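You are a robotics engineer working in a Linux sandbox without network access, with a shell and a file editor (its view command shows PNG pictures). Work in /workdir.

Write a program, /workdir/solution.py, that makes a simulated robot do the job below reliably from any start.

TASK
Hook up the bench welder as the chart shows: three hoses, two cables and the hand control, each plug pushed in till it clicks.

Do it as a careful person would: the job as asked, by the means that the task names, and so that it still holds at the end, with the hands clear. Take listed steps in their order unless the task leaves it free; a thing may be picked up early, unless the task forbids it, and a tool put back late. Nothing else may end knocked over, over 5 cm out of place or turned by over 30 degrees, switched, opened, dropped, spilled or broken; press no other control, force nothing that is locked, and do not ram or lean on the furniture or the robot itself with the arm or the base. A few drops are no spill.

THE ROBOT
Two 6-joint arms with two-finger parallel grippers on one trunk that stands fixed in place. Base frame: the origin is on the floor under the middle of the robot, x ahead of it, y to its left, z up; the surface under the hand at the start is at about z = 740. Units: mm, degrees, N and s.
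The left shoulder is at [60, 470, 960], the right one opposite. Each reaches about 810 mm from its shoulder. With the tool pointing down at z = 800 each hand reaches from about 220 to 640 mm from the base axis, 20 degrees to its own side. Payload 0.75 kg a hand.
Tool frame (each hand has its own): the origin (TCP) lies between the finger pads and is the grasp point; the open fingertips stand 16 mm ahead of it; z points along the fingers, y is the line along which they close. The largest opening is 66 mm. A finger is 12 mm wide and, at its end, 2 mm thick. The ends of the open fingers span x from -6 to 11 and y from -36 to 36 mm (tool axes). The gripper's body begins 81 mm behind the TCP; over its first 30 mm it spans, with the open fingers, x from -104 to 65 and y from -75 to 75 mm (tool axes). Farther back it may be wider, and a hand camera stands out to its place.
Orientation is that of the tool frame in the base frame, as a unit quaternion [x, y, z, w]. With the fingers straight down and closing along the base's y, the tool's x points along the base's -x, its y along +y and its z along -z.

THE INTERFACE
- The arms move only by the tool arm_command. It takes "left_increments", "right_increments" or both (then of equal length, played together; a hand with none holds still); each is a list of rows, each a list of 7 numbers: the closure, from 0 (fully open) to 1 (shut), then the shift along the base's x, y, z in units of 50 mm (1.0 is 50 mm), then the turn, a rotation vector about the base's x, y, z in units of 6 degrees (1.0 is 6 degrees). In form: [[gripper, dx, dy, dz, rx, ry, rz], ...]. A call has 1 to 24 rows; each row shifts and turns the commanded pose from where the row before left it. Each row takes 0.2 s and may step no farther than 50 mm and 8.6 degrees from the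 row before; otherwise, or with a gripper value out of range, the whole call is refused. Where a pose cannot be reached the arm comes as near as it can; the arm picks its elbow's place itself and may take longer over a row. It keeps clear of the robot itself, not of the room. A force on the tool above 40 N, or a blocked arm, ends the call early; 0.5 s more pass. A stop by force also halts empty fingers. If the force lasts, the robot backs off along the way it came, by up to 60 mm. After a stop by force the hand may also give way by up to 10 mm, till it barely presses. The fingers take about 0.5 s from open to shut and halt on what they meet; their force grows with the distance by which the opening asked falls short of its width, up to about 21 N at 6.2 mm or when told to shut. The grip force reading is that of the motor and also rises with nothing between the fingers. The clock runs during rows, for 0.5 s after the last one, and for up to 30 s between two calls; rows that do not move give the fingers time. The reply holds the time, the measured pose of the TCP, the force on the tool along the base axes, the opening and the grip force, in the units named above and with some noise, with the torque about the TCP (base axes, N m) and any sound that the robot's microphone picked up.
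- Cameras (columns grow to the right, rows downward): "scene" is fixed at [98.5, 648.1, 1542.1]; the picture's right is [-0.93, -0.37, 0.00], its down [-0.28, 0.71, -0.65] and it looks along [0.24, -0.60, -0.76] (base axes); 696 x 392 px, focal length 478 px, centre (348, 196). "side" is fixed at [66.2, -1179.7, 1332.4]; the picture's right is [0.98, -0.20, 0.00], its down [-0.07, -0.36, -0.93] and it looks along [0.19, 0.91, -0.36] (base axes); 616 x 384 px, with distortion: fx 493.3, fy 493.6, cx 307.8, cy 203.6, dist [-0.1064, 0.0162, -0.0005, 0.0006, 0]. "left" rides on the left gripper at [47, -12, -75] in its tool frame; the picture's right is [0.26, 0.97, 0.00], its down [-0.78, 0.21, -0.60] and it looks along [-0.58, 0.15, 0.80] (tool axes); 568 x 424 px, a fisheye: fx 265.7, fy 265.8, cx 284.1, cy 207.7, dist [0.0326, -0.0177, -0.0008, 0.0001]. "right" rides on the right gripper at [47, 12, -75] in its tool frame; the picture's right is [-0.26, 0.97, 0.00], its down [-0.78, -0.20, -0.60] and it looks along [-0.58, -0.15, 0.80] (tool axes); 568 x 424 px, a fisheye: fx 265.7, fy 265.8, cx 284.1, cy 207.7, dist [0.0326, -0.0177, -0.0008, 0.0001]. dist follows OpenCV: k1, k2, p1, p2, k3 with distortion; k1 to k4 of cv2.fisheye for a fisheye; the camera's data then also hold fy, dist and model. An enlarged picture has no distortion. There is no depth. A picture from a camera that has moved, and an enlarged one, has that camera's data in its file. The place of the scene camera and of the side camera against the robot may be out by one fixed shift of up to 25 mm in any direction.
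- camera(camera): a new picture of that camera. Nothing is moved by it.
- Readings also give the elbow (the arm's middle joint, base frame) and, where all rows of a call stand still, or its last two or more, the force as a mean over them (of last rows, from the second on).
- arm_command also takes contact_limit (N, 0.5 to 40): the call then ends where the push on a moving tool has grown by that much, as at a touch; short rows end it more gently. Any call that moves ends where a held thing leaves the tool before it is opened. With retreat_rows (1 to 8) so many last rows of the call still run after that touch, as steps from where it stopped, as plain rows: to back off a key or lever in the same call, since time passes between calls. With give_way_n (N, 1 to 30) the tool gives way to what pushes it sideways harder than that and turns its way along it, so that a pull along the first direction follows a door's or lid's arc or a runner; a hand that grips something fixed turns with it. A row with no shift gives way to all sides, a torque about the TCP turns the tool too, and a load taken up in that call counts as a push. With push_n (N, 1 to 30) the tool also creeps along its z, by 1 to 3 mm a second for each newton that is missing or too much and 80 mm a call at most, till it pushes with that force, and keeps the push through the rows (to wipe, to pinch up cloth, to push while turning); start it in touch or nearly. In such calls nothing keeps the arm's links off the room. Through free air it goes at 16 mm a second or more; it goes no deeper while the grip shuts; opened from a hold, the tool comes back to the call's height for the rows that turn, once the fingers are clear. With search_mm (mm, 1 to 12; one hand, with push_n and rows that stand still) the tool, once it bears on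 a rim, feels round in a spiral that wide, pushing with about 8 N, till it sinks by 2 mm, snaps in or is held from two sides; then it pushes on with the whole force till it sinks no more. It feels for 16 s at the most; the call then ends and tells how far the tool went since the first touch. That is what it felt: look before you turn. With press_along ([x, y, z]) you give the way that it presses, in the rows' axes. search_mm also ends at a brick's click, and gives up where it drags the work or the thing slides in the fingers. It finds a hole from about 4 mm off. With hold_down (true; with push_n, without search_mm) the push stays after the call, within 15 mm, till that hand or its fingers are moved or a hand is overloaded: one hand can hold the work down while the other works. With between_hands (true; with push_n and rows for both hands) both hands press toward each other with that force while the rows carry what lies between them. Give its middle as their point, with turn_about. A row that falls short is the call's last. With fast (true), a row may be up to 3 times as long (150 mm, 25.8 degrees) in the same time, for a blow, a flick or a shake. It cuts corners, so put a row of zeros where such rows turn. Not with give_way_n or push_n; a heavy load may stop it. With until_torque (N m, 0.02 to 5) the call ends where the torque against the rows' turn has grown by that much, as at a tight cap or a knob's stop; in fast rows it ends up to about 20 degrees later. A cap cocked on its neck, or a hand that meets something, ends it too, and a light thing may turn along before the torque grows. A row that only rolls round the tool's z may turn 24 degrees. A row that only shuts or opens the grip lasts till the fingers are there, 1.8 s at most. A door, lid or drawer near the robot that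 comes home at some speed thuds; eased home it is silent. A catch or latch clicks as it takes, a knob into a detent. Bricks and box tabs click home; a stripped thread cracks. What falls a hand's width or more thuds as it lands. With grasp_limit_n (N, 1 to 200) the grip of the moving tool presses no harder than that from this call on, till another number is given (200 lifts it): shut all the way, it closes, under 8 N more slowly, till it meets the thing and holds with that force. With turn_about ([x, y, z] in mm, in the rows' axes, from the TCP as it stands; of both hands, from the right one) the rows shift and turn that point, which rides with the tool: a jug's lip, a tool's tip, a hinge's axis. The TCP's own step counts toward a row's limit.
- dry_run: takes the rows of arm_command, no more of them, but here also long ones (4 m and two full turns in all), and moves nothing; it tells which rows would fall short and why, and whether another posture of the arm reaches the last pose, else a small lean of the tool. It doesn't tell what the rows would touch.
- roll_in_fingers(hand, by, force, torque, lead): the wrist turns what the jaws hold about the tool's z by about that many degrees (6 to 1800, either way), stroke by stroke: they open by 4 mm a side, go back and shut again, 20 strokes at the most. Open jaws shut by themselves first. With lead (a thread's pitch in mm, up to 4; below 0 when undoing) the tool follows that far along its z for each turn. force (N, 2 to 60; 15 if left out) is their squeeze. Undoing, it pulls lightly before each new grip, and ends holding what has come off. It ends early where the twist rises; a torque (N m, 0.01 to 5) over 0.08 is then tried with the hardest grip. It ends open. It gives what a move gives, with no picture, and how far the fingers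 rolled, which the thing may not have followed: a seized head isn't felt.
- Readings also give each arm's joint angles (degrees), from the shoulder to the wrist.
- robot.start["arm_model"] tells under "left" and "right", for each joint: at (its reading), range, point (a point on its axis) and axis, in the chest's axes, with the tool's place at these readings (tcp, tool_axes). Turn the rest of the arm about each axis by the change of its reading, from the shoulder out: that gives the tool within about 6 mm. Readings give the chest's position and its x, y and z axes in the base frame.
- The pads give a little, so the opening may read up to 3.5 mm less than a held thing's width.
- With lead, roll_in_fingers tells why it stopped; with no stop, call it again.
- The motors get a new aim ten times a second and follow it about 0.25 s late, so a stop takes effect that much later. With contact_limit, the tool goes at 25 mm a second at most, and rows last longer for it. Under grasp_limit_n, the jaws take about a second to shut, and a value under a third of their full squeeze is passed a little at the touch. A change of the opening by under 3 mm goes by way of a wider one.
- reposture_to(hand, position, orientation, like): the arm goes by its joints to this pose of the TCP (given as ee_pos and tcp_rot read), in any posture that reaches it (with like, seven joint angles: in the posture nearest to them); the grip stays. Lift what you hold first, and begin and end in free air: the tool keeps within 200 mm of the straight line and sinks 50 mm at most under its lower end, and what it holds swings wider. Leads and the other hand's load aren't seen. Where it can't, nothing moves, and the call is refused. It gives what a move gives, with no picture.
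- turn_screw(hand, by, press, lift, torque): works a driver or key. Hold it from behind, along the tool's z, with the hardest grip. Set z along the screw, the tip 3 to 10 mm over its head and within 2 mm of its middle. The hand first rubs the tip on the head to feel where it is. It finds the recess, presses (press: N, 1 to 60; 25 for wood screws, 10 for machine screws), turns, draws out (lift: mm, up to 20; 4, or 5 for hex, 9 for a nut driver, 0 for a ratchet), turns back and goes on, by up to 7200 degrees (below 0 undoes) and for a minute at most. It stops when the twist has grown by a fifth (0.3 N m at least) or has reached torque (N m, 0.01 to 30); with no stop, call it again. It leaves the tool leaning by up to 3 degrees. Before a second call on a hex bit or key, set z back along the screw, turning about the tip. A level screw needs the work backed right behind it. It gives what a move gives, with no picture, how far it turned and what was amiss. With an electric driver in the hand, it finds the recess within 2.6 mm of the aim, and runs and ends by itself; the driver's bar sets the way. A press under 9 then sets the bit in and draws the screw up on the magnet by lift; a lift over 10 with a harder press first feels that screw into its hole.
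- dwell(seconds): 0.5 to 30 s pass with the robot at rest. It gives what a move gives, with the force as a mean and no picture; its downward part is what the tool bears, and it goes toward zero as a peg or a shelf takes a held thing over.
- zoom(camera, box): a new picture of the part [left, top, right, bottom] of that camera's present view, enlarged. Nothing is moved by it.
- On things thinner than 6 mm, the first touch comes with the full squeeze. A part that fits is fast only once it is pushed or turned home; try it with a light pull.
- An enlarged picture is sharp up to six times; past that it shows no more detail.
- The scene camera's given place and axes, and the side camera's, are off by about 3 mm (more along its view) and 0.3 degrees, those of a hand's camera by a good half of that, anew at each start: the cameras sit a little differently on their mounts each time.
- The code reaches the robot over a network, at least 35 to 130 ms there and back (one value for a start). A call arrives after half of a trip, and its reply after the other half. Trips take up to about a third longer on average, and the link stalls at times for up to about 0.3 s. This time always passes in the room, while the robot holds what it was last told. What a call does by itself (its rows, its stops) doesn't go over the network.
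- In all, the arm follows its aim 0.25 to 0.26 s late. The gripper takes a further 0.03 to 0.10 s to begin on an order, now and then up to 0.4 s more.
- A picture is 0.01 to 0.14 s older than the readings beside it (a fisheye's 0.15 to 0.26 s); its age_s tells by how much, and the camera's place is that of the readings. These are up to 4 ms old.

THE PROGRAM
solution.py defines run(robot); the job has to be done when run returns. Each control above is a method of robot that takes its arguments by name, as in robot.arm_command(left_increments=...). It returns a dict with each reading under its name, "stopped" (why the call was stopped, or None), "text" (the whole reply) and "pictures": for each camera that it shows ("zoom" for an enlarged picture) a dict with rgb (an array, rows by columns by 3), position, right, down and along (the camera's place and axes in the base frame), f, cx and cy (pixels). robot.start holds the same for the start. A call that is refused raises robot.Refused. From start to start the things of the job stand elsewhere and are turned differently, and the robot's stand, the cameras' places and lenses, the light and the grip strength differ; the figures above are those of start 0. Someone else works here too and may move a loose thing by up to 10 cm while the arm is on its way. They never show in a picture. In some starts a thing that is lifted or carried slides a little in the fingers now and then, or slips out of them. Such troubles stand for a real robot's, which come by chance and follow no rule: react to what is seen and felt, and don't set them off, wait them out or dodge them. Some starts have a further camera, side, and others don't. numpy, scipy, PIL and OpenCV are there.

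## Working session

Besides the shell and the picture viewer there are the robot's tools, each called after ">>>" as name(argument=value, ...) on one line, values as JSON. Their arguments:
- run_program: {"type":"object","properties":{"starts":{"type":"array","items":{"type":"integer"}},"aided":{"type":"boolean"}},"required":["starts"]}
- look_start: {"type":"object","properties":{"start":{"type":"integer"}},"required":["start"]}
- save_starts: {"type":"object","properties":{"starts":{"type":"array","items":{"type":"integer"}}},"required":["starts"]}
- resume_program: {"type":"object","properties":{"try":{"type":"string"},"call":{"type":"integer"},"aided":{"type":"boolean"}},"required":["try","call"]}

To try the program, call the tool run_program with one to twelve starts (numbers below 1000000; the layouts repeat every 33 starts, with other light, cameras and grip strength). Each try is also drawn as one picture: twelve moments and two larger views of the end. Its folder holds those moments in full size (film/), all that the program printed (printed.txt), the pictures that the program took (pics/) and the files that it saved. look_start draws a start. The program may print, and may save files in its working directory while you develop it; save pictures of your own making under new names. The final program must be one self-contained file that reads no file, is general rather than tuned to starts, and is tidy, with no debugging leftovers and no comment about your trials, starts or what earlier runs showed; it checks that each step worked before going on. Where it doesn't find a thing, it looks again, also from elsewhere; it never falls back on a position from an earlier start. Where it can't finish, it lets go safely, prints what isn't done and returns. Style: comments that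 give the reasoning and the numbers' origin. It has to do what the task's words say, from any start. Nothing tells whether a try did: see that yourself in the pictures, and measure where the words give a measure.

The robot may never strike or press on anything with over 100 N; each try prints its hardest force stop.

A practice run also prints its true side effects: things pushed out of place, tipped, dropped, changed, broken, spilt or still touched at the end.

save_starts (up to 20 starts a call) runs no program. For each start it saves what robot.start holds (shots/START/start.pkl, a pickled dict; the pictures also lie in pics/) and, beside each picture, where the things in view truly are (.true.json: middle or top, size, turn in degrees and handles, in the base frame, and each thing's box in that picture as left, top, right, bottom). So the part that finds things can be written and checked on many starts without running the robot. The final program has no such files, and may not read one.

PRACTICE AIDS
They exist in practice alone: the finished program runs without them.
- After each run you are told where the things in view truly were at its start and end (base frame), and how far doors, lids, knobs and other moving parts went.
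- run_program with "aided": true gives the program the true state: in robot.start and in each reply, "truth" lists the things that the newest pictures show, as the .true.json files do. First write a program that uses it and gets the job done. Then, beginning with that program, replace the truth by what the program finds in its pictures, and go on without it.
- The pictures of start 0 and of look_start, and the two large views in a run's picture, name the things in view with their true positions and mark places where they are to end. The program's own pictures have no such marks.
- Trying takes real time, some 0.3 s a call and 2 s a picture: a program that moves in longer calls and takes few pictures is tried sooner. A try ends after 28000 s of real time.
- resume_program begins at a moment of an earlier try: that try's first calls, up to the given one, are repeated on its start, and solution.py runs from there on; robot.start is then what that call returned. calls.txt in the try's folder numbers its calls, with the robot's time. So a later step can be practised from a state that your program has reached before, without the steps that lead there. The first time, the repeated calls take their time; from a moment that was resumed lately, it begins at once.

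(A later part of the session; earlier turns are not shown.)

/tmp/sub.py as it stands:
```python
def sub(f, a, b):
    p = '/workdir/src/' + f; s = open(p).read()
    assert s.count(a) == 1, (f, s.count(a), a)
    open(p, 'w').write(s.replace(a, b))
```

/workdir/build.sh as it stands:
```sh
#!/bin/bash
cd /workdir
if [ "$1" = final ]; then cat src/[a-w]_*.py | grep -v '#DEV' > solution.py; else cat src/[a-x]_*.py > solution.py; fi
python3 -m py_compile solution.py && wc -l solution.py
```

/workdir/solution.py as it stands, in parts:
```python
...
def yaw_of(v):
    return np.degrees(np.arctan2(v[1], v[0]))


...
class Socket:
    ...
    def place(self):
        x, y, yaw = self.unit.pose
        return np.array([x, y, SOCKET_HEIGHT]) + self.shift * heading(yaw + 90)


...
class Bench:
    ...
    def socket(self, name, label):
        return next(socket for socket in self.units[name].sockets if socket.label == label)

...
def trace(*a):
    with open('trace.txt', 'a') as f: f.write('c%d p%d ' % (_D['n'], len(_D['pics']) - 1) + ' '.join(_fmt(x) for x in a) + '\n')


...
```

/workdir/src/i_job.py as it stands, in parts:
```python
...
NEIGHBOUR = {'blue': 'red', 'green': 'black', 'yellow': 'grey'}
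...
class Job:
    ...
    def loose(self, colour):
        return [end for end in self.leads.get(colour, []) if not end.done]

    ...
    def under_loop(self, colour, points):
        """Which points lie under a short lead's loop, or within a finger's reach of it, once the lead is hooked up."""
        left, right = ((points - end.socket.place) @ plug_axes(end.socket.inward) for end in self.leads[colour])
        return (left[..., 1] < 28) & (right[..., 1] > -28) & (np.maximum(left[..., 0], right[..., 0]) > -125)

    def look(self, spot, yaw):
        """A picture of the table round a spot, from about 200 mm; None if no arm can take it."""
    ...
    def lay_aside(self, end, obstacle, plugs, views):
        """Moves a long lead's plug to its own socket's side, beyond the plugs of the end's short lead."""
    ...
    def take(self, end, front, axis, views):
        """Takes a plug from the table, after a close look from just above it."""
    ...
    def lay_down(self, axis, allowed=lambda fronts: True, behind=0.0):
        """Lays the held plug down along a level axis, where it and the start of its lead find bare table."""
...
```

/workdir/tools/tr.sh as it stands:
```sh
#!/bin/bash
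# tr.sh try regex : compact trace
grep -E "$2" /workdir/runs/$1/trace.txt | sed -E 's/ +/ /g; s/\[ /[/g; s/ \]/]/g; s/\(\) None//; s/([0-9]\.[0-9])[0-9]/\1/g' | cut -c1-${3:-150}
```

```bash
cd /workdir && cat src/i_job.py
```

```text
# ---------------------------------------------------------------------------
# The job.
# ---------------------------------------------------------------------------
# The chart, in the task's order: hoses, cables, hand control.  Each lead's left socket comes first.
# Blue goes before red, whose loop passes round it.
CHART = [
    ('blue', [('water cooler', 'SUPPLY'), ('torch block', 'COLD')]),
    ('red', [('water cooler', 'RETURN'), ('torch block', 'HOT')]),
    ('green', [('torch block', 'GAS'), ('welder', 'GAS')]),
    ('black', [('torch block', 'POWER'), ('welder', 'MINUS')]),
    ('yellow', [('welder', 'PLUS'), ('earth block', 'WORK')]),
    ('grey', [('welder', 'REMOTE')]),
]
# The short leads, whose loops stand out stiffly once both plugs are in, and the long lead beside each.
NEIGHBOUR = {'blue': 'red', 'green': 'black', 'yellow': 'grey'}
CRUISE = 850.0            # at this height of the TCP the fingers pass over plugs that are in
WIDE_OPEN = 56.0
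MIRROR = {hand: np.array([1.0, -SENSE[hand], 1.0]) for hand in HANDS}
# Views of the panels: the TCP's place and the tool's yaw and roll for the left hand, mirrored for the right.
# They lean and turn by turns, which tells the joints' offsets apart.
SURVEY = [(340, 470, 875, 0, 0), (340, 400, 885, -18, 8), (340, 270, 880, 12, -8),
          (340, 170, 890, -15, 8), (340, 70, 870, 8, 0), (340, 30, 885, -22, -8)]


def strain(q):
    """0 for an easy posture, growing towards a joint's end, a straight wrist or a straight elbow."""
    if joint_margin(q) < 4 or not 27 < q[2] < FOLDED:
        return np.inf
    return (max(0, 15 - joint_margin(q)) + 3 * max(0, 16 + q[4]) + max(0, abs(q[3]) - 135)
            + 2 * max(0, 50 - q[2]))


def hand_outline(opening):
    """The outermost points of a hand in the tool's axes: the fingers' flanks, which move with the opening,
    and then the body's rail, bracket and camera, which do not."""
    y = opening / 2
    half = np.vstack([np.linspace((-6, y + 3, 16), (-12, y + 26, -45), 9), (-18, y + 34, -63),
                      np.linspace((10.5, y + 3, 16), (18, y + 26, -45), 9),
                      np.linspace((-25, 45, -81), (-25, 75, -81), 4), (-104, 22, -95), (-104, 7, -95), (65, 30, -81)])
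    return np.vstack([half, half * [1, -1, 1]])


def upward(axes):
    """The steepest way up that runs along the pads."""
    return unit(UP - axes[2, 1] * axes[:, 1])


def grip_depth(shape, axes):
    """How far past a lying plug's middle the fingertips reach before they meet the table: less for a rolled hand."""
    return (shape.radius - (shape.radius + 2) * abs(axes[2, 1])) / upward(axes)[2]


def grasp_place(shape, front, axis, behind=0.0, axes=LEVEL):
    """The TCP far enough back for the hand to clear the panel when the plug is home, or yet farther behind,
    and so high that the fingertips are level with the plug's underside."""
    return front - (14 + shape.body / 4 + behind) * axis + (FINGER_DROP - grip_depth(shape, axes)) * upward(axes)


class End:
    """One plug of a lead and the socket that it belongs in."""

    def __init__(self, colour, socket):
        self.colour, self.shape, self.socket = colour, SHAPES[colour], socket
        self.seen = None              # where it was last seen on the table
        self.clicked = self.done = False
        self.pops = 0                 # how many latches had been heard to let go when it clicked
        self.tries = 0
        self.trouble = 'a socket of this lead was not found'


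class Job:
    def __init__(self, robot):
        self.robot = robot
        self.arms = {hand: Arm(robot, hand) for hand in HANDS}
        self.bench = Bench(list(self.arms.values()))
        self.busy = None              # the arm that is away from its rest
        self.carried = None           # the end that it holds, where that lay, and the pictures of the table there
        self.leads = {colour: [End(colour, self.bench.socket(*names)) for names in sockets]
                      for colour, sockets in CHART}

    def loose(self, colour):
        return [end for end in self.leads.get(colour, []) if not end.done]

    def pops(self):
        return sum(arm.heard('pop') for arm in self.arms.values())

    # -- getting about ------------------------------------------------------
    def rest_joints(self, arm):
        return arm.joints_for(MIRROR[arm.hand] * [320, 400, 905], tool_axes(0, 56))

    def use(self, hand):
        """Sends the other arm to rest at its own side."""
        if self.busy and self.busy.hand != hand:
            self.travel(self.busy, self.rest_joints(self.busy))
        self.busy = self.arms.get(hand)
        return self.busy

    def travel(self, arm, q, speed=40.0):
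        """To the readings q, over the plugs that are in and well short of the panels."""
        if not self.carried:
            arm.regain_command()
        ends = [forward(arm.hand, joints)[0] for joints in (arm.q, q)]
        path = []
        if np.linalg.norm((ends[1] - ends[0])[:2]) > 40:          # false too where q is out of reach (nan)
            low, high = sorted(end[1] for end in ends)
            near = [s.place[0] for s in self.bench.sockets() if low - 90 < s.place[1] < high + 90]
            limit = min(near, default=np.inf) - 80
            path = [bring_tcp(arm.hand, joints, np.array([min(x, limit), y, max(z, CRUISE)]))
                    for joints, (x, y, z) in zip((arm.q, q), ends)]
        arm.follow(path + [q], speed, still=2)

    def hover(self, arm, q, opening=WIDE_OPEN):
        """Travels to q for a picture.  Open fingers hide little; on the way they are no wider than there."""
        if arm.opening > opening + 1.5:
            arm.grip(opening)
        self.travel(arm, q)
        if arm.opening < opening - 1.5:
            arm.grip(opening)

    def gap_to_plugs(self, points):
        """How near any of the points is to a plug that is in, or to the space under it."""
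        gap = np.inf
        for end in (end for lead in self.leads.values() for end in lead if end.clicked):
            inward, aside, up = ((points - end.socket.place) @ rot_z(end.socket.unit.pose[2])).T
            gap = min(gap, np.maximum(-inward - end.shape.tail, np.maximum(np.abs(aside), up) - end.shape.radius).min())
        return gap

    def gap(self, place, axes, opening):
        """How near a hand in this pose, or its wrist, comes to a unit or, on its way down, to a plug that is in."""
        points, wrist = place + hand_outline(opening) @ axes.T, place - WRIST_TO_TCP * axes[:, 2]
        return min(self.bench.clearance(points).min(), self.bench.clearance(wrist[None])[0] - WRIST_RADIUS,
                   self.gap_to_plugs(points))

    def cost(self, arm, place, axes, opening):
        """How awkward a pose is: for the joints, and for coming within 5 mm of a unit or a plug."""
        gap = self.gap(place, axes, opening)
        return strain(arm.joints_for(place, axes)) + (6 * max(0, 5 - gap) if gap > -1 else np.inf)

    # -- looking ------------------------------------------------------------
    def unfold(self, arm):
        """From the start, high over the table, to rest with the fingers leaning forward."""
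        arm.follow([inverse(arm.hand, MIRROR[arm.hand] * [300, 400, 1050], tool_axes(0, 0), 1)], 40.0)
        arm.reposture(self.rest_joints(arm))

    def sight_panels(self, hand, place, yaw, roll):
        """One view of the survey."""
        arm, side = self.use(hand), -SENSE[hand]
        self.travel(arm, arm.joints_for(MIRROR[hand] * place, tool_axes(side * yaw, 54, side * roll)))
        ahead = (arm.where() + 170 * heading(side * yaw)) * [1, 1, 0] + SOCKET_HEIGHT * UP
        self.bench.note(arm, arm.picture(box_round(ahead, [65, 105, 35])))

    def survey(self):
        """Each hand looks along the panels from its own side to the middle.
        While a unit is missing it looks again, shifted so that the fingers hide other sockets."""
        for arm in reversed(self.arms.values()):
            self.attempt(self.unfold, arm)
        for shift in ([0, 0, 0], [-15, 75, 0], [20, -45, -10], [20, 35, -10]):
            for hand in HANDS:
                for *place, yaw, roll in SURVEY:
                    self.attempt(self.sight_panels, hand, np.add(place, shift), yaw, roll)
            trace('bench', [(u.pose) for u in self.bench.units.values()], [(a.offset, a.mount_error) for a in self.arms.values()])  #DEV
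            if all(u.pose is not None for u in self.bench.units.values()):
                break

    def on_table(self, points):
        """Which points lie on the open table: past the robot's stand and short of the units."""
        last = max(socket.place[0] for socket in self.bench.sockets())
        return (points[:, 0] > 205) & (points[:, 0] < last + 20) & (self.bench.clearance(points) > 6)

    def under_loop(self, colour, points):
        """Which points lie under a short lead's loop, or within a finger's reach of it, once the lead is hooked up."""
        left, right = ((points - end.socket.place) @ plug_axes(end.socket.inward) for end in self.leads[colour])
        return (left[..., 1] < 28) & (right[..., 1] > -28) & (np.maximum(left[..., 0], right[..., 0]) > -125)

    def look(self, spot, yaw):
        """A picture of the table round a spot, from about 200 mm; None if no arm can take it."""
        spot = np.array([max(spot[0], 335), spot[1], TABLE])       # from farther back the robot's stand is in the way
        options = []
        for arm in self.arms.values():
            for swing in (0, -15, 15, -30, 30):
                place = (spot - 60 * heading(yaw + swing)) * [1, 1, 0] + (CRUISE + 8) * UP
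                for pitch in (36, 44, 52):
                    axes = tool_axes(yaw + swing, pitch)
                    # Best from straight behind and steeply, by the hand on that side or the one already at work.
                    cost = abs(swing) + pitch + 0.2 * SENSE[arm.hand] * spot[1] - 15 * (arm is self.busy)
                    cost += self.cost(arm, place, axes, WIDE_OPEN + 10)
                    options.append((cost, arm.hand, arm.joints_for(place, axes)))
        cost, hand, q = min(options, key=lambda option: option[0])
        if np.isinf(cost):
            return None
        arm = self.use(hand)
        self.hover(arm, q)
        return arm.picture(box_round(spot, [80, 100, 10]))

    def seek(self, end):
        """Looks for the loose plugs of the end's lead.  Returns their poses, the end's own first, and the pictures."""
        socket = end.socket
        loose = [end] + [other for other in self.loose(end.colour) if other is not end]
        yaw = yaw_of(socket.inward)
        # First where each was last seen, or before its socket; then the foot of its panel, where a plug is hard to
        # tell from the lettering, from nearer; then ever farther to the sides.
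        spots = [e.socket.place - 100 * e.socket.inward if e.seen is None else e.seen - 30 * socket.inward
                 for e in loose]
        spots += [e.socket.place - 30 * e.socket.inward for e in loose]
        spots += [socket.place + rot_z(yaw) @ [-back, aside, 0]
                  for aside in (0, 120, -120, 240, -240) for back in (200, 100)]
        finds, views = [], []
        for spot in spots:
            view = self.look(spot, yaw + (0, 15, -15)[end.tries % 3])
            if view:
                views.append(view)
                finds = distinct(finds + plugs_in(view, end.colour, self.on_table), end.shape)
            plugs = [(front, axis) for front, axis, merit in finds[:len(loose)] if merit > 0]
            if len(plugs) == len(loose) or (plugs and len(views) > 6):
                break
        # For want of a sure one, the likeliest gets a close look.
        plugs = plugs or [find[:2] for find in finds[:1]]
        if plugs and len(loose) == 2:
            # Each plug goes to the socket on its own side, so that the lead doesn't cross itself.
            away = loose[1].socket.place - socket.place
            plugs.sort(key=lambda plug: plug[0] @ away)
            if len(plugs) == 2 or (plugs[0][0] - socket.place) @ away > away @ away / 2:
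                loose[1].seen = plugs[-1][0]
                plugs = plugs if len(plugs) == 2 else []
        if not plugs:
            raise Setback('the plug was not found')
        end.seen = plugs[0][0]
        return plugs, views

    def in_the_way(self, end, plugs, views):
        """The pose of a long lead's plug that must be laid aside before a short lead is hooked up, or None.

        A long lead that lies over the short one would be lifted along and left dangling, and a plug under the
        short one's loop could not be gripped later.  But a lead that lies underneath can't be moved yet."""
        colour = NEIGHBOUR.get(end.colour)
        if not self.loose(colour):
            return None
        pinned = any(lies_on(view, colour, end.shape, *plugs[0]) for view in views)
        for view in views:
            over, under = crossings(view, colour, end.colour), crossings(view, end.colour, colour)
            for front, axis in plugs:         # a plug's own black sleeve, or a gleam on it, looks like a crossing
                back, aside, _ = ((front - over) @ plug_axes(axis)).T
                over = over[(np.abs(aside) > end.shape.radius + 5) | (back < 0) | (back > end.shape.tail + 9)]
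            for front, axis, merit in plugs_in(view, colour, self.on_table, [0]):
                # A lead that pins the plug down is lifted by its nearer end: the one within two sockets' spacing.
                on_top = on_lead(over, front, axis) or (pinned and abs(front[1] - end.socket.place[1]) < 120)
                covered = on_lead(under, front, axis)
                trace('   neighbour', front, 'pinned', pinned, 'on top', on_top, 'covered', covered, 'shadow', self.under_loop(end.colour, front))  #DEV
                if merit > 0 and not covered and (on_top or self.under_loop(end.colour, front)):
                    return front, axis
        return None

    def inspect(self, end):
        """Looks at the end's socket and notes whether it is done.  Returns the pose of a plug that is part way in."""
        socket, shape, inward = end.socket, end.shape, end.socket.inward
        place, axes = socket.place - 56 * inward + 48 * UP, tool_axes(yaw_of(inward), PITCH + 4)
        arm = min(self.arms.values(), key=lambda a: self.cost(a, place, axes, WIDE_OPEN) + 25 * (a is not self.busy))
        self.hover(self.use(arm.hand), arm.joints_for(place, axes))
        view = arm.picture(box_round(socket.place - 15 * inward, [25, 40, 30]))
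        holes = [view.place + view.axes @ ring.middle for ring in find_rings(view)]
        empty = any(np.linalg.norm(hole - socket.place) < 15 for hole in holes)
        hole = fit_ring(view, socket.place, inward, [1.5, 2, 2])[0]
        fits = [fit_plug(view, shape, hole - out * inward, inward, [3, 0.7, 1, 1.5, 1 + out / 3]) for out in (0, 7)]
        front, axis, support = max(fits, key=lambda fit: fit[2])
< truncated lines 267-287 >
...s, 2 * end.shape.radius) for place in tips)
            options.append((cost + 0.8 * abs(roll), roll))
        return min(options)

    def plan_grasp(self, end, front, axis):
        """The hand; its swing from the plug's heading (shutting turns the plug too); its roll about that heading,
        which leans it away from a panel or a plug that is in; and by how much it grips behind the usual place."""
        shape, level = end.shape, plug_axes(heading(yaw_of(axis)))
        tip = (front + shape.pin * axis - grasp_place(shape, front, axis)) @ level @ LEVEL
        # Every other try grips farther back, in case the fingers came too near the plug's front.
        # Only where the units leave no room for that is the lead gripped, 10 to 30 mm behind the sleeve.
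        for behind in ((0, 3, 0, 6)[end.tries % 4], *(shape.tail + np.array([-12, -2, 8]))):
            options, turns = [], [(swing, 0) for swing in range(-32, 33, 8)]
            if behind < shape.body / 2:       # rolled, it can't reach the lead, and a wide swing would tip the plug
                turns += itertools.product(range(-16, 17, 8), (-24, -16, 16, 24))
            for arm in self.arms.values():
                later = self.plan_entry(arm, end, tip, lambda roll: plug_axes(end.socket.inward) @ rot_x(roll) @ LEVEL)
                for swing, roll in turns:
                    axes, opening = tool_axes(yaw_of(axis) + swing, PITCH, roll), self.grasp_opening(end, swing, roll)
                    place = grasp_place(shape, front, axis, behind, axes)
                    cost = max(self.cost(arm, p, axes, opening) for p in (place, place + 35 * upward(axes) - 6 * axis))
                    cost += later[0] + 2 * abs(swing) + 2 * abs(roll) + 5 * (arm is not self.busy)
                    options.append((cost, arm.hand, swing, roll))
            cost, hand, swing, roll = min(options)
            trace('plan', cost, hand, swing, behind, 'ROLL' * bool(roll), roll)  #DEV
            if np.isfinite(cost):
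                return hand, swing, roll, behind
        raise Setback('the plug lies out of reach')

    def lay_aside(self, end, obstacle, plugs, views):
        """Moves a long lead's plug to its own socket's side, beyond the plugs of the end's short lead."""
        other = min(self.loose(NEIGHBOUR[end.colour]), key=lambda e: abs(e.socket.place[1] - obstacle[0][1]))
        way = np.sign(other.socket.place[1] - end.socket.place[1])
        edge = way * max(way * (front - back * axis)[1] for front, axis in plugs for back in (0, 60))
        trace('OVER', other.colour, other.socket.label, obstacle[0], edge, way)  #DEV
        spot = np.array([obstacle[0][0] - 40, way * max(way * edge + 50, way * other.socket.place[1])])
        beside = self.look(spot, yaw_of(other.socket.inward))
        self.take(other, *obstacle, views + [beside] if beside else views)
        self.lay_down(other.socket.inward, lambda fronts: way * (fronts[:, 1] - edge) > 32)

    def pick(self, end):
        """Finds the end's plug and takes it, after laying aside a neighbour that is in the way."""
        plugs, views = self.seek(end)
        obstacle = self.in_the_way(end, plugs, views) if end.tries < 2 else None
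        if obstacle:
            self.lay_aside(end, obstacle, plugs, views)
            plugs, views = self.seek(end)     # a lead that was held down springs away
        hold = self.take(end, *plugs[0], views)
        # The pads must reach down past the plug's middle, or the push would tip it.
        depth = FINGER_DROP + (hold.front - hold.front[0] * hold.axis)[2]
        trace('   depth', depth)  #DEV
        if depth < max(1.5, grip_depth(end.shape, hold.arm.pose()[1]) - 5.5):
            raise Setback('the fingers came down on something')
        return hold

    def take(self, end, front, axis, views):
        """Takes a plug from the table, after a close look from just above it."""
        shape, inward = end.shape, end.socket.inward
        # From afar its place is good to some 10 mm, but its pin can't be inside a unit.
        front = front - np.clip(3 - self.bench.clearance((front + shape.pin * axis)[None])[0], 0, 10) * inward
        hand, swing, roll, behind = self.plan_grasp(end, front, axis)
        arm, opening = self.use(hand), self.grasp_opening(end, swing, roll)
        axes = tool_axes(yaw_of(axis) + swing, PITCH, roll)
        above = grasp_place(shape, front, axis, behind, axes) + 35 * upward(axes) - 6 * axis
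        self.hover(arm, arm.joints_for(above, axes), opening)
        view = arm.picture(box_round(front - shape.body / 2 * axis, [30, 34, 8]))
        front, axis, support = fit_lying(view, shape, front, axis, 0.66)
        dev_plug(view, shape, front, axis, support)  #DEV
        trace('   close', end.colour, front, yaw_of(axis), np.degrees(axis[2]), 'support', support)  #DEV
        # It may have been moved while the arm was on its way.  Later tries ask less: it may be partly hidden.
        if support < max(0.33, 0.45 - 0.03 * end.tries):
            raise Setback('the plug is no longer where it lay')
        end.seen = front
        place, yaw = grasp_place(shape, front, axis, behind, axes), yaw_of(axis) + swing
        # Where another lead tips the plug, the hand leans with it as far as there is room.
        # A dip of up to 7 degrees does no harm in the fingers, and a partly hidden plug may only seem to have one.
        tilts = np.linspace(np.interp(np.degrees(axis[2]), [-22, -7, 0, 4], [-16, 0, 0, 3]), 0, 5)
        leans = [tool_axes(yaw, PITCH + tilt, roll) for tilt in tilts]
        axes = next((axes for axes in leans if self.gap(place, axes, opening) > 7), leans[-1])
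        # A finger would land on a close neighbour.  So it comes down 1.5 mm beside the plug and pushes that clear.
        away = free_side(view, end.colour, place, yaw, opening + 4)
        away *= not roll and self.gap(place + opening / 2 * away, axes, opening) > 2
        if away.any(): trace('SIDESTEP', away)  #DEV
        place = place + ((opening - 0.5 * abs(swing)) / 2 - shape.radius - 1.5) * away
        place = self.descend(arm, place, axes, (shape.radius + 1.5) * away, shape.radius)
        if not roll:                          # a rolled hand goes on pressing, to sink as its lower finger rises
            arm.relax()
        arm.grip(0)
        hold, by_lead = Hold(arm, shape, front, axis), behind > shape.body / 2
        trace('shut', arm.where() - place, arm.force, arm.opening, hold.front)  #DEV
        hold.feel(by_lead)
        self.carried = end, front, views
        # It is lifted clear of the table, but first drawn out from under a plug that is in.
        if self.gap_to_plugs(front + np.outer([-shape.body / 2, 0, shape.pin], axis)) < shape.radius + 5:
            place = place - 45 * inward
            trace('DRAWN OUT')  #DEV
            arm.nudge(place + 8 * upward(axes), axes, 6.0, free=False)
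        arm.nudge(place + 25 * upward(axes) - 12 * axis, axes, free=False)
        if by_lead:
            # The lead would spring back if it were bent anew, so the plug keeps its heading.
            self.lay_down(heading(yaw), behind=behind)
            raise Setback('the plug lies too near a unit')
        return hold

    def descend(self, arm, place, axes, shove, tolerance):
        """Lowers the open hand to a place, or to one shifted by shove, till the fingertips feel the table.
        It shifts at a height of 7.5 mm: just over a lead, and at about the middle of a plug.  Returns the place."""
        steps = [(18, 10.0, place), (7.5, 10.0, place), (7.5, 4.0, place + shove), (-1.5, 4.0, place + shove)]
        for height, speed, place in steps if shove.any() else steps[:2] + steps[3:]:
            arm.nudge(place + height * upward(axes), axes, speed, free=height > 0)
            trace('   down', height, arm.where() - place)  #DEV
            if arm.where()[2] > place[2] + max(height, 0) + tolerance:
                raise Setback('the hand came down on something')
        trace('touch', arm.where() - place, arm.force)  #DEV
        return place

    def lay_down(self, axis, allowed=lambda fronts: True, behind=0.0):
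        """Lays the held plug down along a level axis, where it and the start of its lead find bare table."""
        arm, (end, home, views) = self.busy, self.carried
        shape, level, axes = end.shape, plug_axes(axis), tool_axes(yaw_of(axis), PITCH)
        shifts = np.mgrid[-90:106:15, -150:151:10, 0:1].reshape(3, -1).T
        fronts = home * [1, 1, 0] + (TABLE + shape.radius) * UP + shifts @ level.T
        patch = np.mgrid[-130:26:4, -24:25:3, 0:1].reshape(3, -1).T @ level.T
        # A lead across the patch covers 4 % of it, and so counts as much as 200 mm of way.
        costs = (5000 * clutter(views, end.colour, fronts[:, None] + patch).mean(1)
                 + np.linalg.norm(shifts, axis=1) + 0.5 * np.abs(fronts[:, 1] - end.socket.place[1]))
        costs += 400 * sum(self.under_loop(c, fronts) for c in NEIGHBOUR if c in self.leads and c != end.colour)
        # A lead that is in at its other end reaches some 30 mm beyond its own socket; farther, it tugs the plug away.
        for socket in (other.socket for other in self.leads[end.colour] if other.done):
            reach = np.linalg.norm(socket.place - end.socket.place) + 30
            costs += 15 * np.maximum(np.linalg.norm((fronts - socket.place)[:, :2], axis=1) - reach, 0)
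        costs += 1000 * ~(allowed(fronts) & (self.bench.clearance(fronts) > 46) & (fronts[:, 0] > 340))
        front = min((fronts[k] for k in np.argsort(costs)[:60]),
                    key=lambda front: self.cost(arm, grasp_place(shape, front, axis, behind), axes, WIDE_OPEN) > 40)
        place = grasp_place(shape, front, axis, behind)
        trace('lay down', home, front, np.sort(costs)[:3])  #DEV
        self.travel(arm, arm.joints_for(place + 22 * UP, axes), 25.0)
        arm.nudge(place + 2 * UP, axes, 6.0, free=False)
        end.seen = front
        self.let_go(arm)

    def pull_out(self, end, front, axis):
        """Takes a plug that is only part way in from its socket, with a fresh grip."""
        arm, shape, inward = self.busy, end.shape, end.socket.inward
        axes, place = plug_axes(axis) @ LEVEL, grasp_place(shape, front, axis)
        arm.grip(2 * shape.radius + 14)
        for away in (25, 8, 0):
            arm.nudge(place - away * axes[:, 2], axes)
        arm.grip(0)
        hold = Hold(arm, shape, front, axis)
        hold.feel()
        self.carried = end, end.socket.place - 75 * inward, []
        arm.nudge(place - (shape.pin + 15) * inward, axes, 5.0, free=False)
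        return hold

    def let_go(self, arm):
        """Opens a little, so as to touch no neighbour, and draws back along the fingers."""
        arm.relax()
        arm.grip(arm.opening + 13)
        self.carried = None
        p, r = arm.pose()
        arm.nudge(p - 45 * r[:, 2], r, 15.0, free=False)

    def plug_in(self, end, hold):
        """Carries a held plug to its socket, pushes it home and lets go."""
        arm = hold.arm
        roll = self.plan_entry(arm, end, hold.tip, lambda roll: hold.axes_for(end.socket, roll))[1]
        entry = Entry(hold, end.socket, roll)
        # Held a little low and to the camera's side, the plug stands against the white panel and the ring shows whole.
        self.travel(arm, entry.joints(-18, 9 * SENSE[arm.hand], -10), 25.0)
        if not entry.sight([2.5, 1.5, 2.5, 1.5, 4], [3, 4, 4]):
            raise Setback('the socket does not show')
        entry.enter()
        entry.push()
        end.clicked, end.pops = True, self.pops()
        self.let_go(arm)

    def connect(self, end):
        """One try at one plug."""
        trace('=====', end.colour, end.socket.label, 'try', end.tries, end.socket.place)  #DEV
        part_way = self.inspect(end) if end.tries else None
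        if not end.done:
            self.plug_in(end, self.pull_out(end, *part_way) if part_way else self.pick(end))
            self.inspect(end)

    # -- the whole job ------------------------------------------------------
    def back_off(self, tried):
        """After a setback: lays down what is still held and gets the hand into the open.
        If the hand was held back on the way, it next goes straight down, and after that just lets go."""
        arm = self.busy
        if self.carried and not self.carried[0].clicked and arm.opening > 3 and tried < 2:
            arm.relax()
            p, r = arm.pose()
            if not tried:
                arm.nudge(p - 30 * (r @ LEVEL.T)[:, 0], r, 6.0, free=False)       # the pin comes out of its hole
                return self.lay_down(self.carried[0].socket.inward)
            arm.nudge(np.r_[p[:2], TABLE + FINGER_DROP + 3], r, 6.0, free=False)
        if arm and (self.carried or arm.where()[2] < CRUISE - 5):
            self.let_go(arm)

    def attempt(self, step, *arguments):
        """Runs a step.  If it fails, makes the hand safe and returns the reason."""
        troubles = Setback, self.robot.Refused, ValueError, cv2.error       # the last two: a fit that has no data
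        try:
            step(*arguments)
            return None
        except troubles as trouble:
            trace('SETBACK', trouble)  #DEV
            reason = str(trouble)
        for tried in range(5):
            try:
                self.back_off(tried)
                break
            except troubles as trouble:  #DEV
                trace('SETBACK in recovery', trouble)  #DEV
            except troubles:
                continue
        return reason

    def run(self):
        every_end = [end for lead in self.leads.values() for end in lead]
        self.survey()
        self.leads = {colour: lead for colour, lead in self.leads.items()
                      if all(end.socket.unit.pose is not None for end in lead)}
        ends = [end for end in every_end if end.colour in self.leads]
        # Work on one plug can clear the way for another, or loosen it.  So the two ends of a lead take turns,
        # and there are several rounds, each ending with a look at all the plugs.
        for tries in (4, 7, 10):
            for colour in self.leads:
                while any(end.tries < tries for end in self.loose(colour)):
                    end = min(self.loose(colour), key=lambda end: end.tries)
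                    end.trouble = self.attempt(self.connect, end) or 'the plug does not stay in'
                    end.tries += 1
            for end in sorted(ends, key=lambda end: end.socket.place[1]):
                self.attempt(self.inspect, end)
            if all(end.done for end in ends):
                break
        self.attempt(self.use, None)
        for end in every_end:
            if not end.done:
                print(f'Not done: the {end.colour} plug is not in {end.socket}: {end.trouble}.')
        if all(end.done for end in every_end):
            print('All eleven plugs have clicked and are still in.')


def run(robot):
    Job(robot).run()
```

```bash
cd /workdir && for s in 509 806 575 773 839 476; do echo "== $s"; tools/tr.sh 055_start$s 'SETBACK|OVER|lay down|neighbour|=====.*(green|black)|close green' 150 | head -40; done
```

```text
== 509
c35 p13 neighbour [481.4 336.3 746.6] pinned False on top False covered False shadow False
c35 p13 neighbour [484.1 337.7 746.3] pinned False on top False covered False shadow False
c63 p18 neighbour [491.4 84.6 746.5] pinned False on top False covered False shadow False
c158 p34 ===== green GAS try 0 [513.6 -21.3 795.]
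c164 p36 neighbour [469.3 29.9 748.4] pinned False on top False covered True shadow False
c164 p36 neighbour [447.8 -204.9 747.0] pinned False on top False covered False shadow False
c167 p37 close green [378.9 -15.1 746.5] -18.6 -6.4 support 0.7
c197 p41 ===== green GAS try 0 [512.2 -134.0 795.]
c205 p45 neighbour [461.9 -217.1 752.1] pinned True on top True covered False shadow False
c205 p45 neighbour [464.7 -219.8 747.9] pinned True on top True covered False shadow False
c205 p45 OVER black MINUS [464.7 -219.8 747.9] -148.4 -1.0
c216 p47 lay down [465.0 -218.9 749.3] [390.2 -198.1 750.8] [80.6 82.7 83.7]
c229 p49 close green [245.0 -105.7 746.5] -129.2 -5.3 support 0.6
c234 p49 SETBACK the fingers do not hold the plug
c237 p49 SETBACK in recovery the arm was stopped
c240 p49 SETBACK in recovery the arm was stopped
c243 p49 SETBACK in recovery the arm was stopped
c246 p49 SETBACK in recovery the arm was stopped
c249 p49 SETBACK in recovery the arm was stopped
c249 p49 ===== green GAS try 1 [512.2 -134.0 795.]
c257 p51 neighbour [400.2 -209.7 747.7] pinned False on top False covered False shadow False
c257 p51 SETBACK the plug lies out of reach
c257 p51 ===== green GAS try 2 [512.2 -134.0 795.]
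c261 p53 SETBACK the plug lies out of reach
c261 p53 ===== green GAS try 3 [512.2 -134.0 795.]
c265 p55 SETBACK the plug lies out of reach
c265 p55 ===== black POWER try 0 [514.3 38.6 795.]
c299 p61 ===== black MINUS try 0 [511.5 -192.0 795.]
c330 p67 neighbour [441.9 -256.3 748.5] pinned False on top False covered False shadow False
c458 p95 ===== green GAS try 4 [512.2 -134.0 795.]
c466 p98 close green [333.4 -164.6 746.3] -83.5 -4.9 support 0.7
== 806
c35 p13 neighbour [481.7 336.6 746.6] pinned False on top False covered False shadow False
c35 p13 neighbour [484.6 337.8 746.3] pinned False on top False covered False shadow False
c64 p18 neighbour [491.9 84.8 746.8] pinned False on top False covered False shadow False
c64 p18 neighbour [484.9 338.5 746.4] pinned False on top False covered True shadow False
c150 p33 ===== green GAS try 0 [513.8 -20.9 795.]
c156 p35 neighbour [470.5 30.2 747.2] pinned False on top False covered True shadow False
c156 p35 neighbour [447.9 -204.5 746.9] pinned False on top False covered False shadow False
c159 p36 close green [381.0 -15.8 745.5] -17.9 -6.1 support 0.7
c191 p40 ===== green GAS try 0 [512.3 -133.6 795.]
c199 p44 neighbour [464.5 -217.6 752.9] pinned True on top True covered False shadow False
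c199 p44 OVER black MINUS [464.5 -217.6 752.9] -146.8 -1.0
c210 p46 lay down [461.4 -216.5 749.9] [401.6 -195.8 750.8] [65.3 67.9 77.5]
c218 p47 SETBACK the plug lies out of reach
c218 p47 ===== green GAS try 1 [512.3 -133.6 795.]
c222 p49 neighbour [413.8 -204.0 747.8] pinned False on top False covered False shadow False
c222 p49 SETBACK the plug lies out of reach
c222 p49 ===== green GAS try 2 [512.3 -133.6 795.]
c226 p51 SETBACK the plug lies out of reach
c226 p51 ===== green GAS try 3 [512.3 -133.6 795.]
c230 p53 SETBACK the plug lies out of reach
c230 p53 ===== black POWER try 0 [514.5 39.0 795.]
c264 p59 ===== black MINUS try 0 [511.7 -191.6 795.]
c296 p65 neighbour [442.1 -256.4 748.1] pinned False on top False covered False shadow False
c413 p91 ===== green GAS try 4 [512.3 -133.6 795.]
c421 p94 close green [335.9 -164.7 747.3] -82.4 -7.0 support 0.7
== 575
c35 p13 neighbour [479.2 340.2 746.5] pinned False on top False covered False shadow False
c35 p13 neighbour [481.0 343. 746.0] pinned False on top False covered False shadow False
c64 p18 neighbour [490.2 88.0 746.0] pinned False on top False covered False shadow False
c150 p33 ===== green GAS try 0 [512.4 -17.4 795.]
c156 p35 neighbour [467.3 34.0 746.9] pinned False on top False covered True shadow False
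c156 p35 neighbour [447.2 -201.8 747.3] pinned False on top False covered False shadow False
c159 p36 close green [378.7 -14.3 745.4] -18.1 -5.4 support 0.8
c183 p39 ===== green GAS try 0 [511.8 -130.1 795.]
c209 p51 neighbour [467.1 -216.8 746.9] pinned True on top True covered False shadow False
c209 p51 OVER black MINUS [467.1 -216.8 746.9] -146.0 -1.0
c220 p53 lay down [463.6 -216.1 748.5] [463.7 -186.1 750.8] [53.6 64.7 67.1]
c231 p55 close green [291.8 -148.7 745.8] -100.3 -3.9 support 0.7
c255 p58 ===== black POWER try 0 [512.6 42.5 795.]
c289 p64 ===== black MINUS try 0 [511.6 -188.1 795.]
c321 p70 neighbour [444.2 -253.2 746.6] pinned False on top False covered False shadow False
== 773
c35 p13 neighbour [481.9 336.8 746.3] pinned False on top False covered False shadow False
c35 p13 neighbour [483.2 337.5 746.1] pinned False on top False covered False shadow False
c149 p33 ===== green GAS try 0 [513. -21.3 795.]
c155 p35 neighbour [468.4 30.2 747.8] pinned False on top False covered True shadow False
c155 p35 neighbour [447.3 -204.6 747.1] pinned False on top False covered False shadow False
c158 p36 close green [380.3 -15.4 745.4] -18.1 -6.0 support 0.8
c183 p39 ===== green GAS try 0 [511.3 -133.9 795.]
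c191 p43 neighbour [462.1 -217.7 748.6] pinned True on top True covered False shadow False
c191 p43 OVER black MINUS [462.1 -217.7 748.6] -145.1 -1.0
c202 p45 lay down [461.8 -217.2 749.8] [447.2 -187.0 750.8] [43.5 62.5 65.4]
c213 p47 close green [282.5 -136.1 747.] -105.4 -4.0 support 0.7
c238 p50 ===== black POWER try 0 [513.7 38.6 795.]
c256 p54 SETBACK the plug lies badly in the fingers
c258 p54 lay down [495.1 35.4 749.1] [450.1 36. 750.8] [46.3 55.0 60.6]
c263 p54 ===== black MINUS try 0 [510.5 -191.9 795.]
c298 p60 ===== black POWER try 1 [513.7 38.6 795.]
c333 p67 neighbour [442.3 -255.9 747.9] pinned False on top False covered False shadow False
== 839
c35 p13 neighbour [483.5 335.9 746.0] pinned False on top False covered False shadow False
c35 p13 neighbour [485.8 336.9 745.6] pinned False on top False covered False shadow False
c35 p13 neighbour [495.6 84.5 745.8] pinned False on top False covered False shadow False
c65 p18 neighbour [495.0 83.5 744.9] pinned False on top False covered False shadow False
c152 p33 ===== green GAS try 0 [515.0 -22.3 795.]
c158 p35 neighbour [471.9 29.4 746.5] pinned False on top False covered True shadow False
c158 p35 neighbour [448.7 -205.7 747.0] pinned False on top False covered False shadow False
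c161 p36 close green [382.3 -17.5 745.2] -18.5 -5.8 support 0.7
c185 p39 ===== green GAS try 0 [513.3 -134.9 795.]
c193 p43 neighbour [462.7 -217.2 748.5] pinned True on top True covered False shadow False
c193 p43 OVER black MINUS [462.7 -217.2 748.5] -147.0 -1.0
c204 p45 lay down [462.4 -217.2 749.4] [447.8 -187.0 750.8] [59.1 63.0 65.0]
c205 p45 SETBACK the arm was stopped
c208 p45 ===== green GAS try 1 [513.3 -134.9 795.]
c220 p50 neighbour [461.3 -218.1 747.9] pinned False on top False covered False shadow False
c220 p50 neighbour [463.9 -219.2 746.5] pinned False on top False covered True shadow False
c223 p51 close green [332.1 -144.8 747.2] -72.0 -4.6 support 0.5
c231 p52 SETBACK the plug lies badly in the fingers
c233 p52 lay down [332.1 -144.8 747.2] [378.6 -35.4 747.3] [365.7 375.1 377.6]
c238 p52 ===== green GAS try 2 [513.3 -134.9 795.]
c270 p66 close green [381.1 -123.0 745.8] -35.1 -5.8 support 0.4
c278 p67 SETBACK the plug lies badly in the fingers
c280 p67 lay down [381.1 -123.0 745.8] [457.2 -44.0 747.3] [155.1 167.6 180.4]
c285 p67 ===== green GAS try 3 [513.3 -134.9 795.]
c293 p70 close green [443.7 -80.2 746.4] 14.6 0.3 support 0.6
c302 p71 SETBACK the socket does not show
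c304 p71 lay down [443.7 -80.2 746.4] [458.2 -120.4 747.3] [50.9 52.0 56.7]
c309 p71 ===== black POWER try 0 [515.9 37.6 795.]
c343 p77 ===== black MINUS try 0 [512.5 -192.9 795.]
c374 p83 neighbour [444.1 -257.1 747.8] pinned False on top False covered False shadow False
c491 p109 ===== green GAS try 4 [513.3 -134.9 795.]
c513 p119 close green [441.2 -200.0 749.0] -31.4 -26.4 support 0.4
c523 p120 SETBACK the plug lies badly in the fingers
c525 p120 lay down [441.2 -200.0 749.0] [458.2 -50.2 747.3] [381.6 442.1 455.7]
c530 p120 ===== green GAS try 5 [513.3 -134.9 795.]
c538 p123 close green [441.6 -111.5 744.9] -3.2 -0.0 support 0.6
== 476
c35 p13 neighbour [484.1 338.7 744.3] pinned False on top False covered False shadow False
c35 p13 neighbour [482.9 339.9 746.4] pinned False on top False covered False shadow False
c150 p33 ===== green GAS try 0 [513.1 -19.5 795.]
c156 p35 neighbour [469.9 31.6 747.6] pinned False on top False covered True shadow False
c156 p35 neighbour [447.8 -204.0 747.5] pinned False on top False covered False shadow False
c159 p36 close green [380.3 -15.5 745.4] -18.5 -5.5 support 0.7
c183 p39 ===== green GAS try 0 [511.8 -132.1 795.]
c185 p40 neighbour [465.7 -218.1 747.5] pinned False on top False covered False shadow False
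c188 p41 close green [335.7 -147.9 746.2] -70.4 -4.7 support 0.6
c212 p44 ===== black POWER try 0 [513.6 40.4 795.]
c247 p50 ===== black MINUS try 0 [511.3 -190.1 795.]
c279 p56 neighbour [445.0 -285.2 747.7] pinned False on top False covered False shadow True
c279 p56 OVER grey REMOTE [445.0 -285.2 747.7] -310.0 1.0
c290 p58 lay down [444.6 -285.0 747.4] [445.1 -225.0 748.8] [71.5 73.3 75.8]
```

```bash
cd /workdir && for s in 805 811 816 812 808 798; do echo "== $s"; tools/tr.sh 055_start$s 'SETBACK|OVER|lay down|pinned True' 150 | head -20; done; ls runs | tail -15; ls runs/055_start509 | head -20
```

```text
== 805
c151 p33 OVER black POWER [451.3 80.4 748.8] 127.3 1.0
c162 p35 lay down [449.7 79.4 749.7] [389.4 169.1 750.8] [166.9 167.2 183.1]
== 811
c35 p13 OVER red HOT [481.5 148.8 747.0] 66.1 -1.0
c46 p15 lay down [482.6 146.2 747.6] [453.4 16.0 747.8] [209.7 225.9 228.1]
== 816
c45 p14 SETBACK the arm was stopped
c92 p23 OVER red HOT [418.9 207.9 746.0] 341.2 -1.0
c104 p25 lay down [416.2 207.1 746.4] [416.2 167.1 747.8] [46.8 51.6 65.6]
c124 p29 SETBACK the fingers do not hold the plug
c219 p47 OVER black POWER [415.3 81.0 746.6] 137.8 1.0
c230 p49 lay down [412.2 79.8 749.0] [352.2 169.9 750.8] [556.8 685.3 785.5]
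c271 p56 OVER black MINUS [376.0 -103.6 748.0] -77.7 -1.0
c282 p58 lay down [373.6 -102.3 749.7] [373.7 -132.3 750.8] [32.4 35.9 36.0]
== 812
c43 p13 SETBACK the arm was stopped
== 808
== 798
c73 p20 SETBACK the hand came down on something
053_start509
053_start773
054_start476
055_start476
055_start509
055_start575
055_start773
055_start798
055_start805
055_start806
055_start808
055_start811
055_start812
055_start816
055_start839
calls.txt
d000.jpg
d001.jpg
d002.jpg
d003.jpg
d004.jpg
d005.jpg
d006.jpg
d007.jpg
d008.jpg
d009.jpg
d010.jpg
d011.jpg
d012.jpg
d013.jpg
d014.jpg
d015.jpg
d016.jpg
d017.jpg
d018.jpg
```

```bash
cp -r /workdir/src /tmp/src_055; cat /tmp/sub.py; cd /tmp && cat > /tmp/p1.py <<'EOF'
from sub import sub
sub('i_job.py', '''        """The pose of a long lead's plug that must be laid aside before a short lead is hooked up, or None.
''', '''        """The pose of a long lead's plug that must be laid aside before a short lead is hooked up,
        and whether that lead pins the end's plug down; or None.
''')
sub('i_job.py', '''                if merit > 0 and not covered and (on_top or self.under_loop(end.colour, front)):
                    return front, axis
''', '''                if merit > 0 and not covered and (on_top or self.under_loop(end.colour, front)):
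                    return front, axis, pinned
''')
sub('i_job.py', '''    def lay_aside(self, end, obstacle, plugs, views):
        """Moves a long lead's plug to its own socket's side, beyond the plugs of the end's short lead."""
        other = min(self.loose(NEIGHBOUR[end.colour]), key=lambda e: abs(e.socket.place[1] - obstacle[0][1]))
        way = np.sign(other.socket.place[1] - end.socket.place[1])
        edge = way * max(way * (front - back * axis)[1] for front, axis in plugs for back in (0, 60))
        trace('OVER', other.colour, other.socket.label, obstacle[0], edge, way)  #DEV
        spot = np.array([obstacle[0][0] - 40, way * max(way * edge + 50, way * other.socket.place[1])])
        beside = self.look(spot, yaw_of(other.socket.inward))
        self.take(other, *obstacle, views + [beside] if beside else views)
        self.lay_down(other.socket.inward, lambda fronts: way * (fronts[:, 1] - edge) > 32)
''', '''    def lay_aside(self, end, plugs, views, front, axis, pinned):
        """Moves a long lead's plug to its own socket's side, beyond the plugs of the end's short lead."""
        other = min(self.loose(NEIGHBOUR[end.colour]), key=lambda e: abs(e.socket.place[1] - front[1]))
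        way = np.sign(other.socket.place[1] - end.socket.place[1])
        edge = way * max(way * (start - back * along)[1] for start, along in plugs for back in (0, 60))
        trace('OVER', other.colour, other.socket.label, front, edge, way)  #DEV
        spot = np.array([front[0] - 40, way * max(way * edge + 50, way * other.socket.place[1])])
        beside = self.look(spot, yaw_of(other.socket.inward))
        self.take(other, front, axis, views + [beside] if beside else views)
        # Laid nearer the robot, a lead that pins a plug down would shove that out of reach.
        rear = front[0] - 20 if pinned else 0
        self.lay_down(other.socket.inward, lambda fronts: (way * (fronts[:, 1] - edge) > 32) & (fronts[:, 0] > rear))
''')
sub('i_job.py', "self.lay_aside(end, obstacle, plugs, views)", "self.lay_aside(end, plugs, views, *obstacle)")
EOF
python3 /tmp/p1.py; cd /workdir; ./build.sh final; awk 'length>120' solution.py; grep -nE 'trace|dev_|DEV' solution.py; ./build.sh
```

```text
def sub(f, a, b):
    p = '/workdir/src/' + f; s = open(p).read()
    assert s.count(a) == 1, (f, s.count(a), a)
    open(p, 'w').write(s.replace(a, b))
1632 solution.py
1731 solution.py
```

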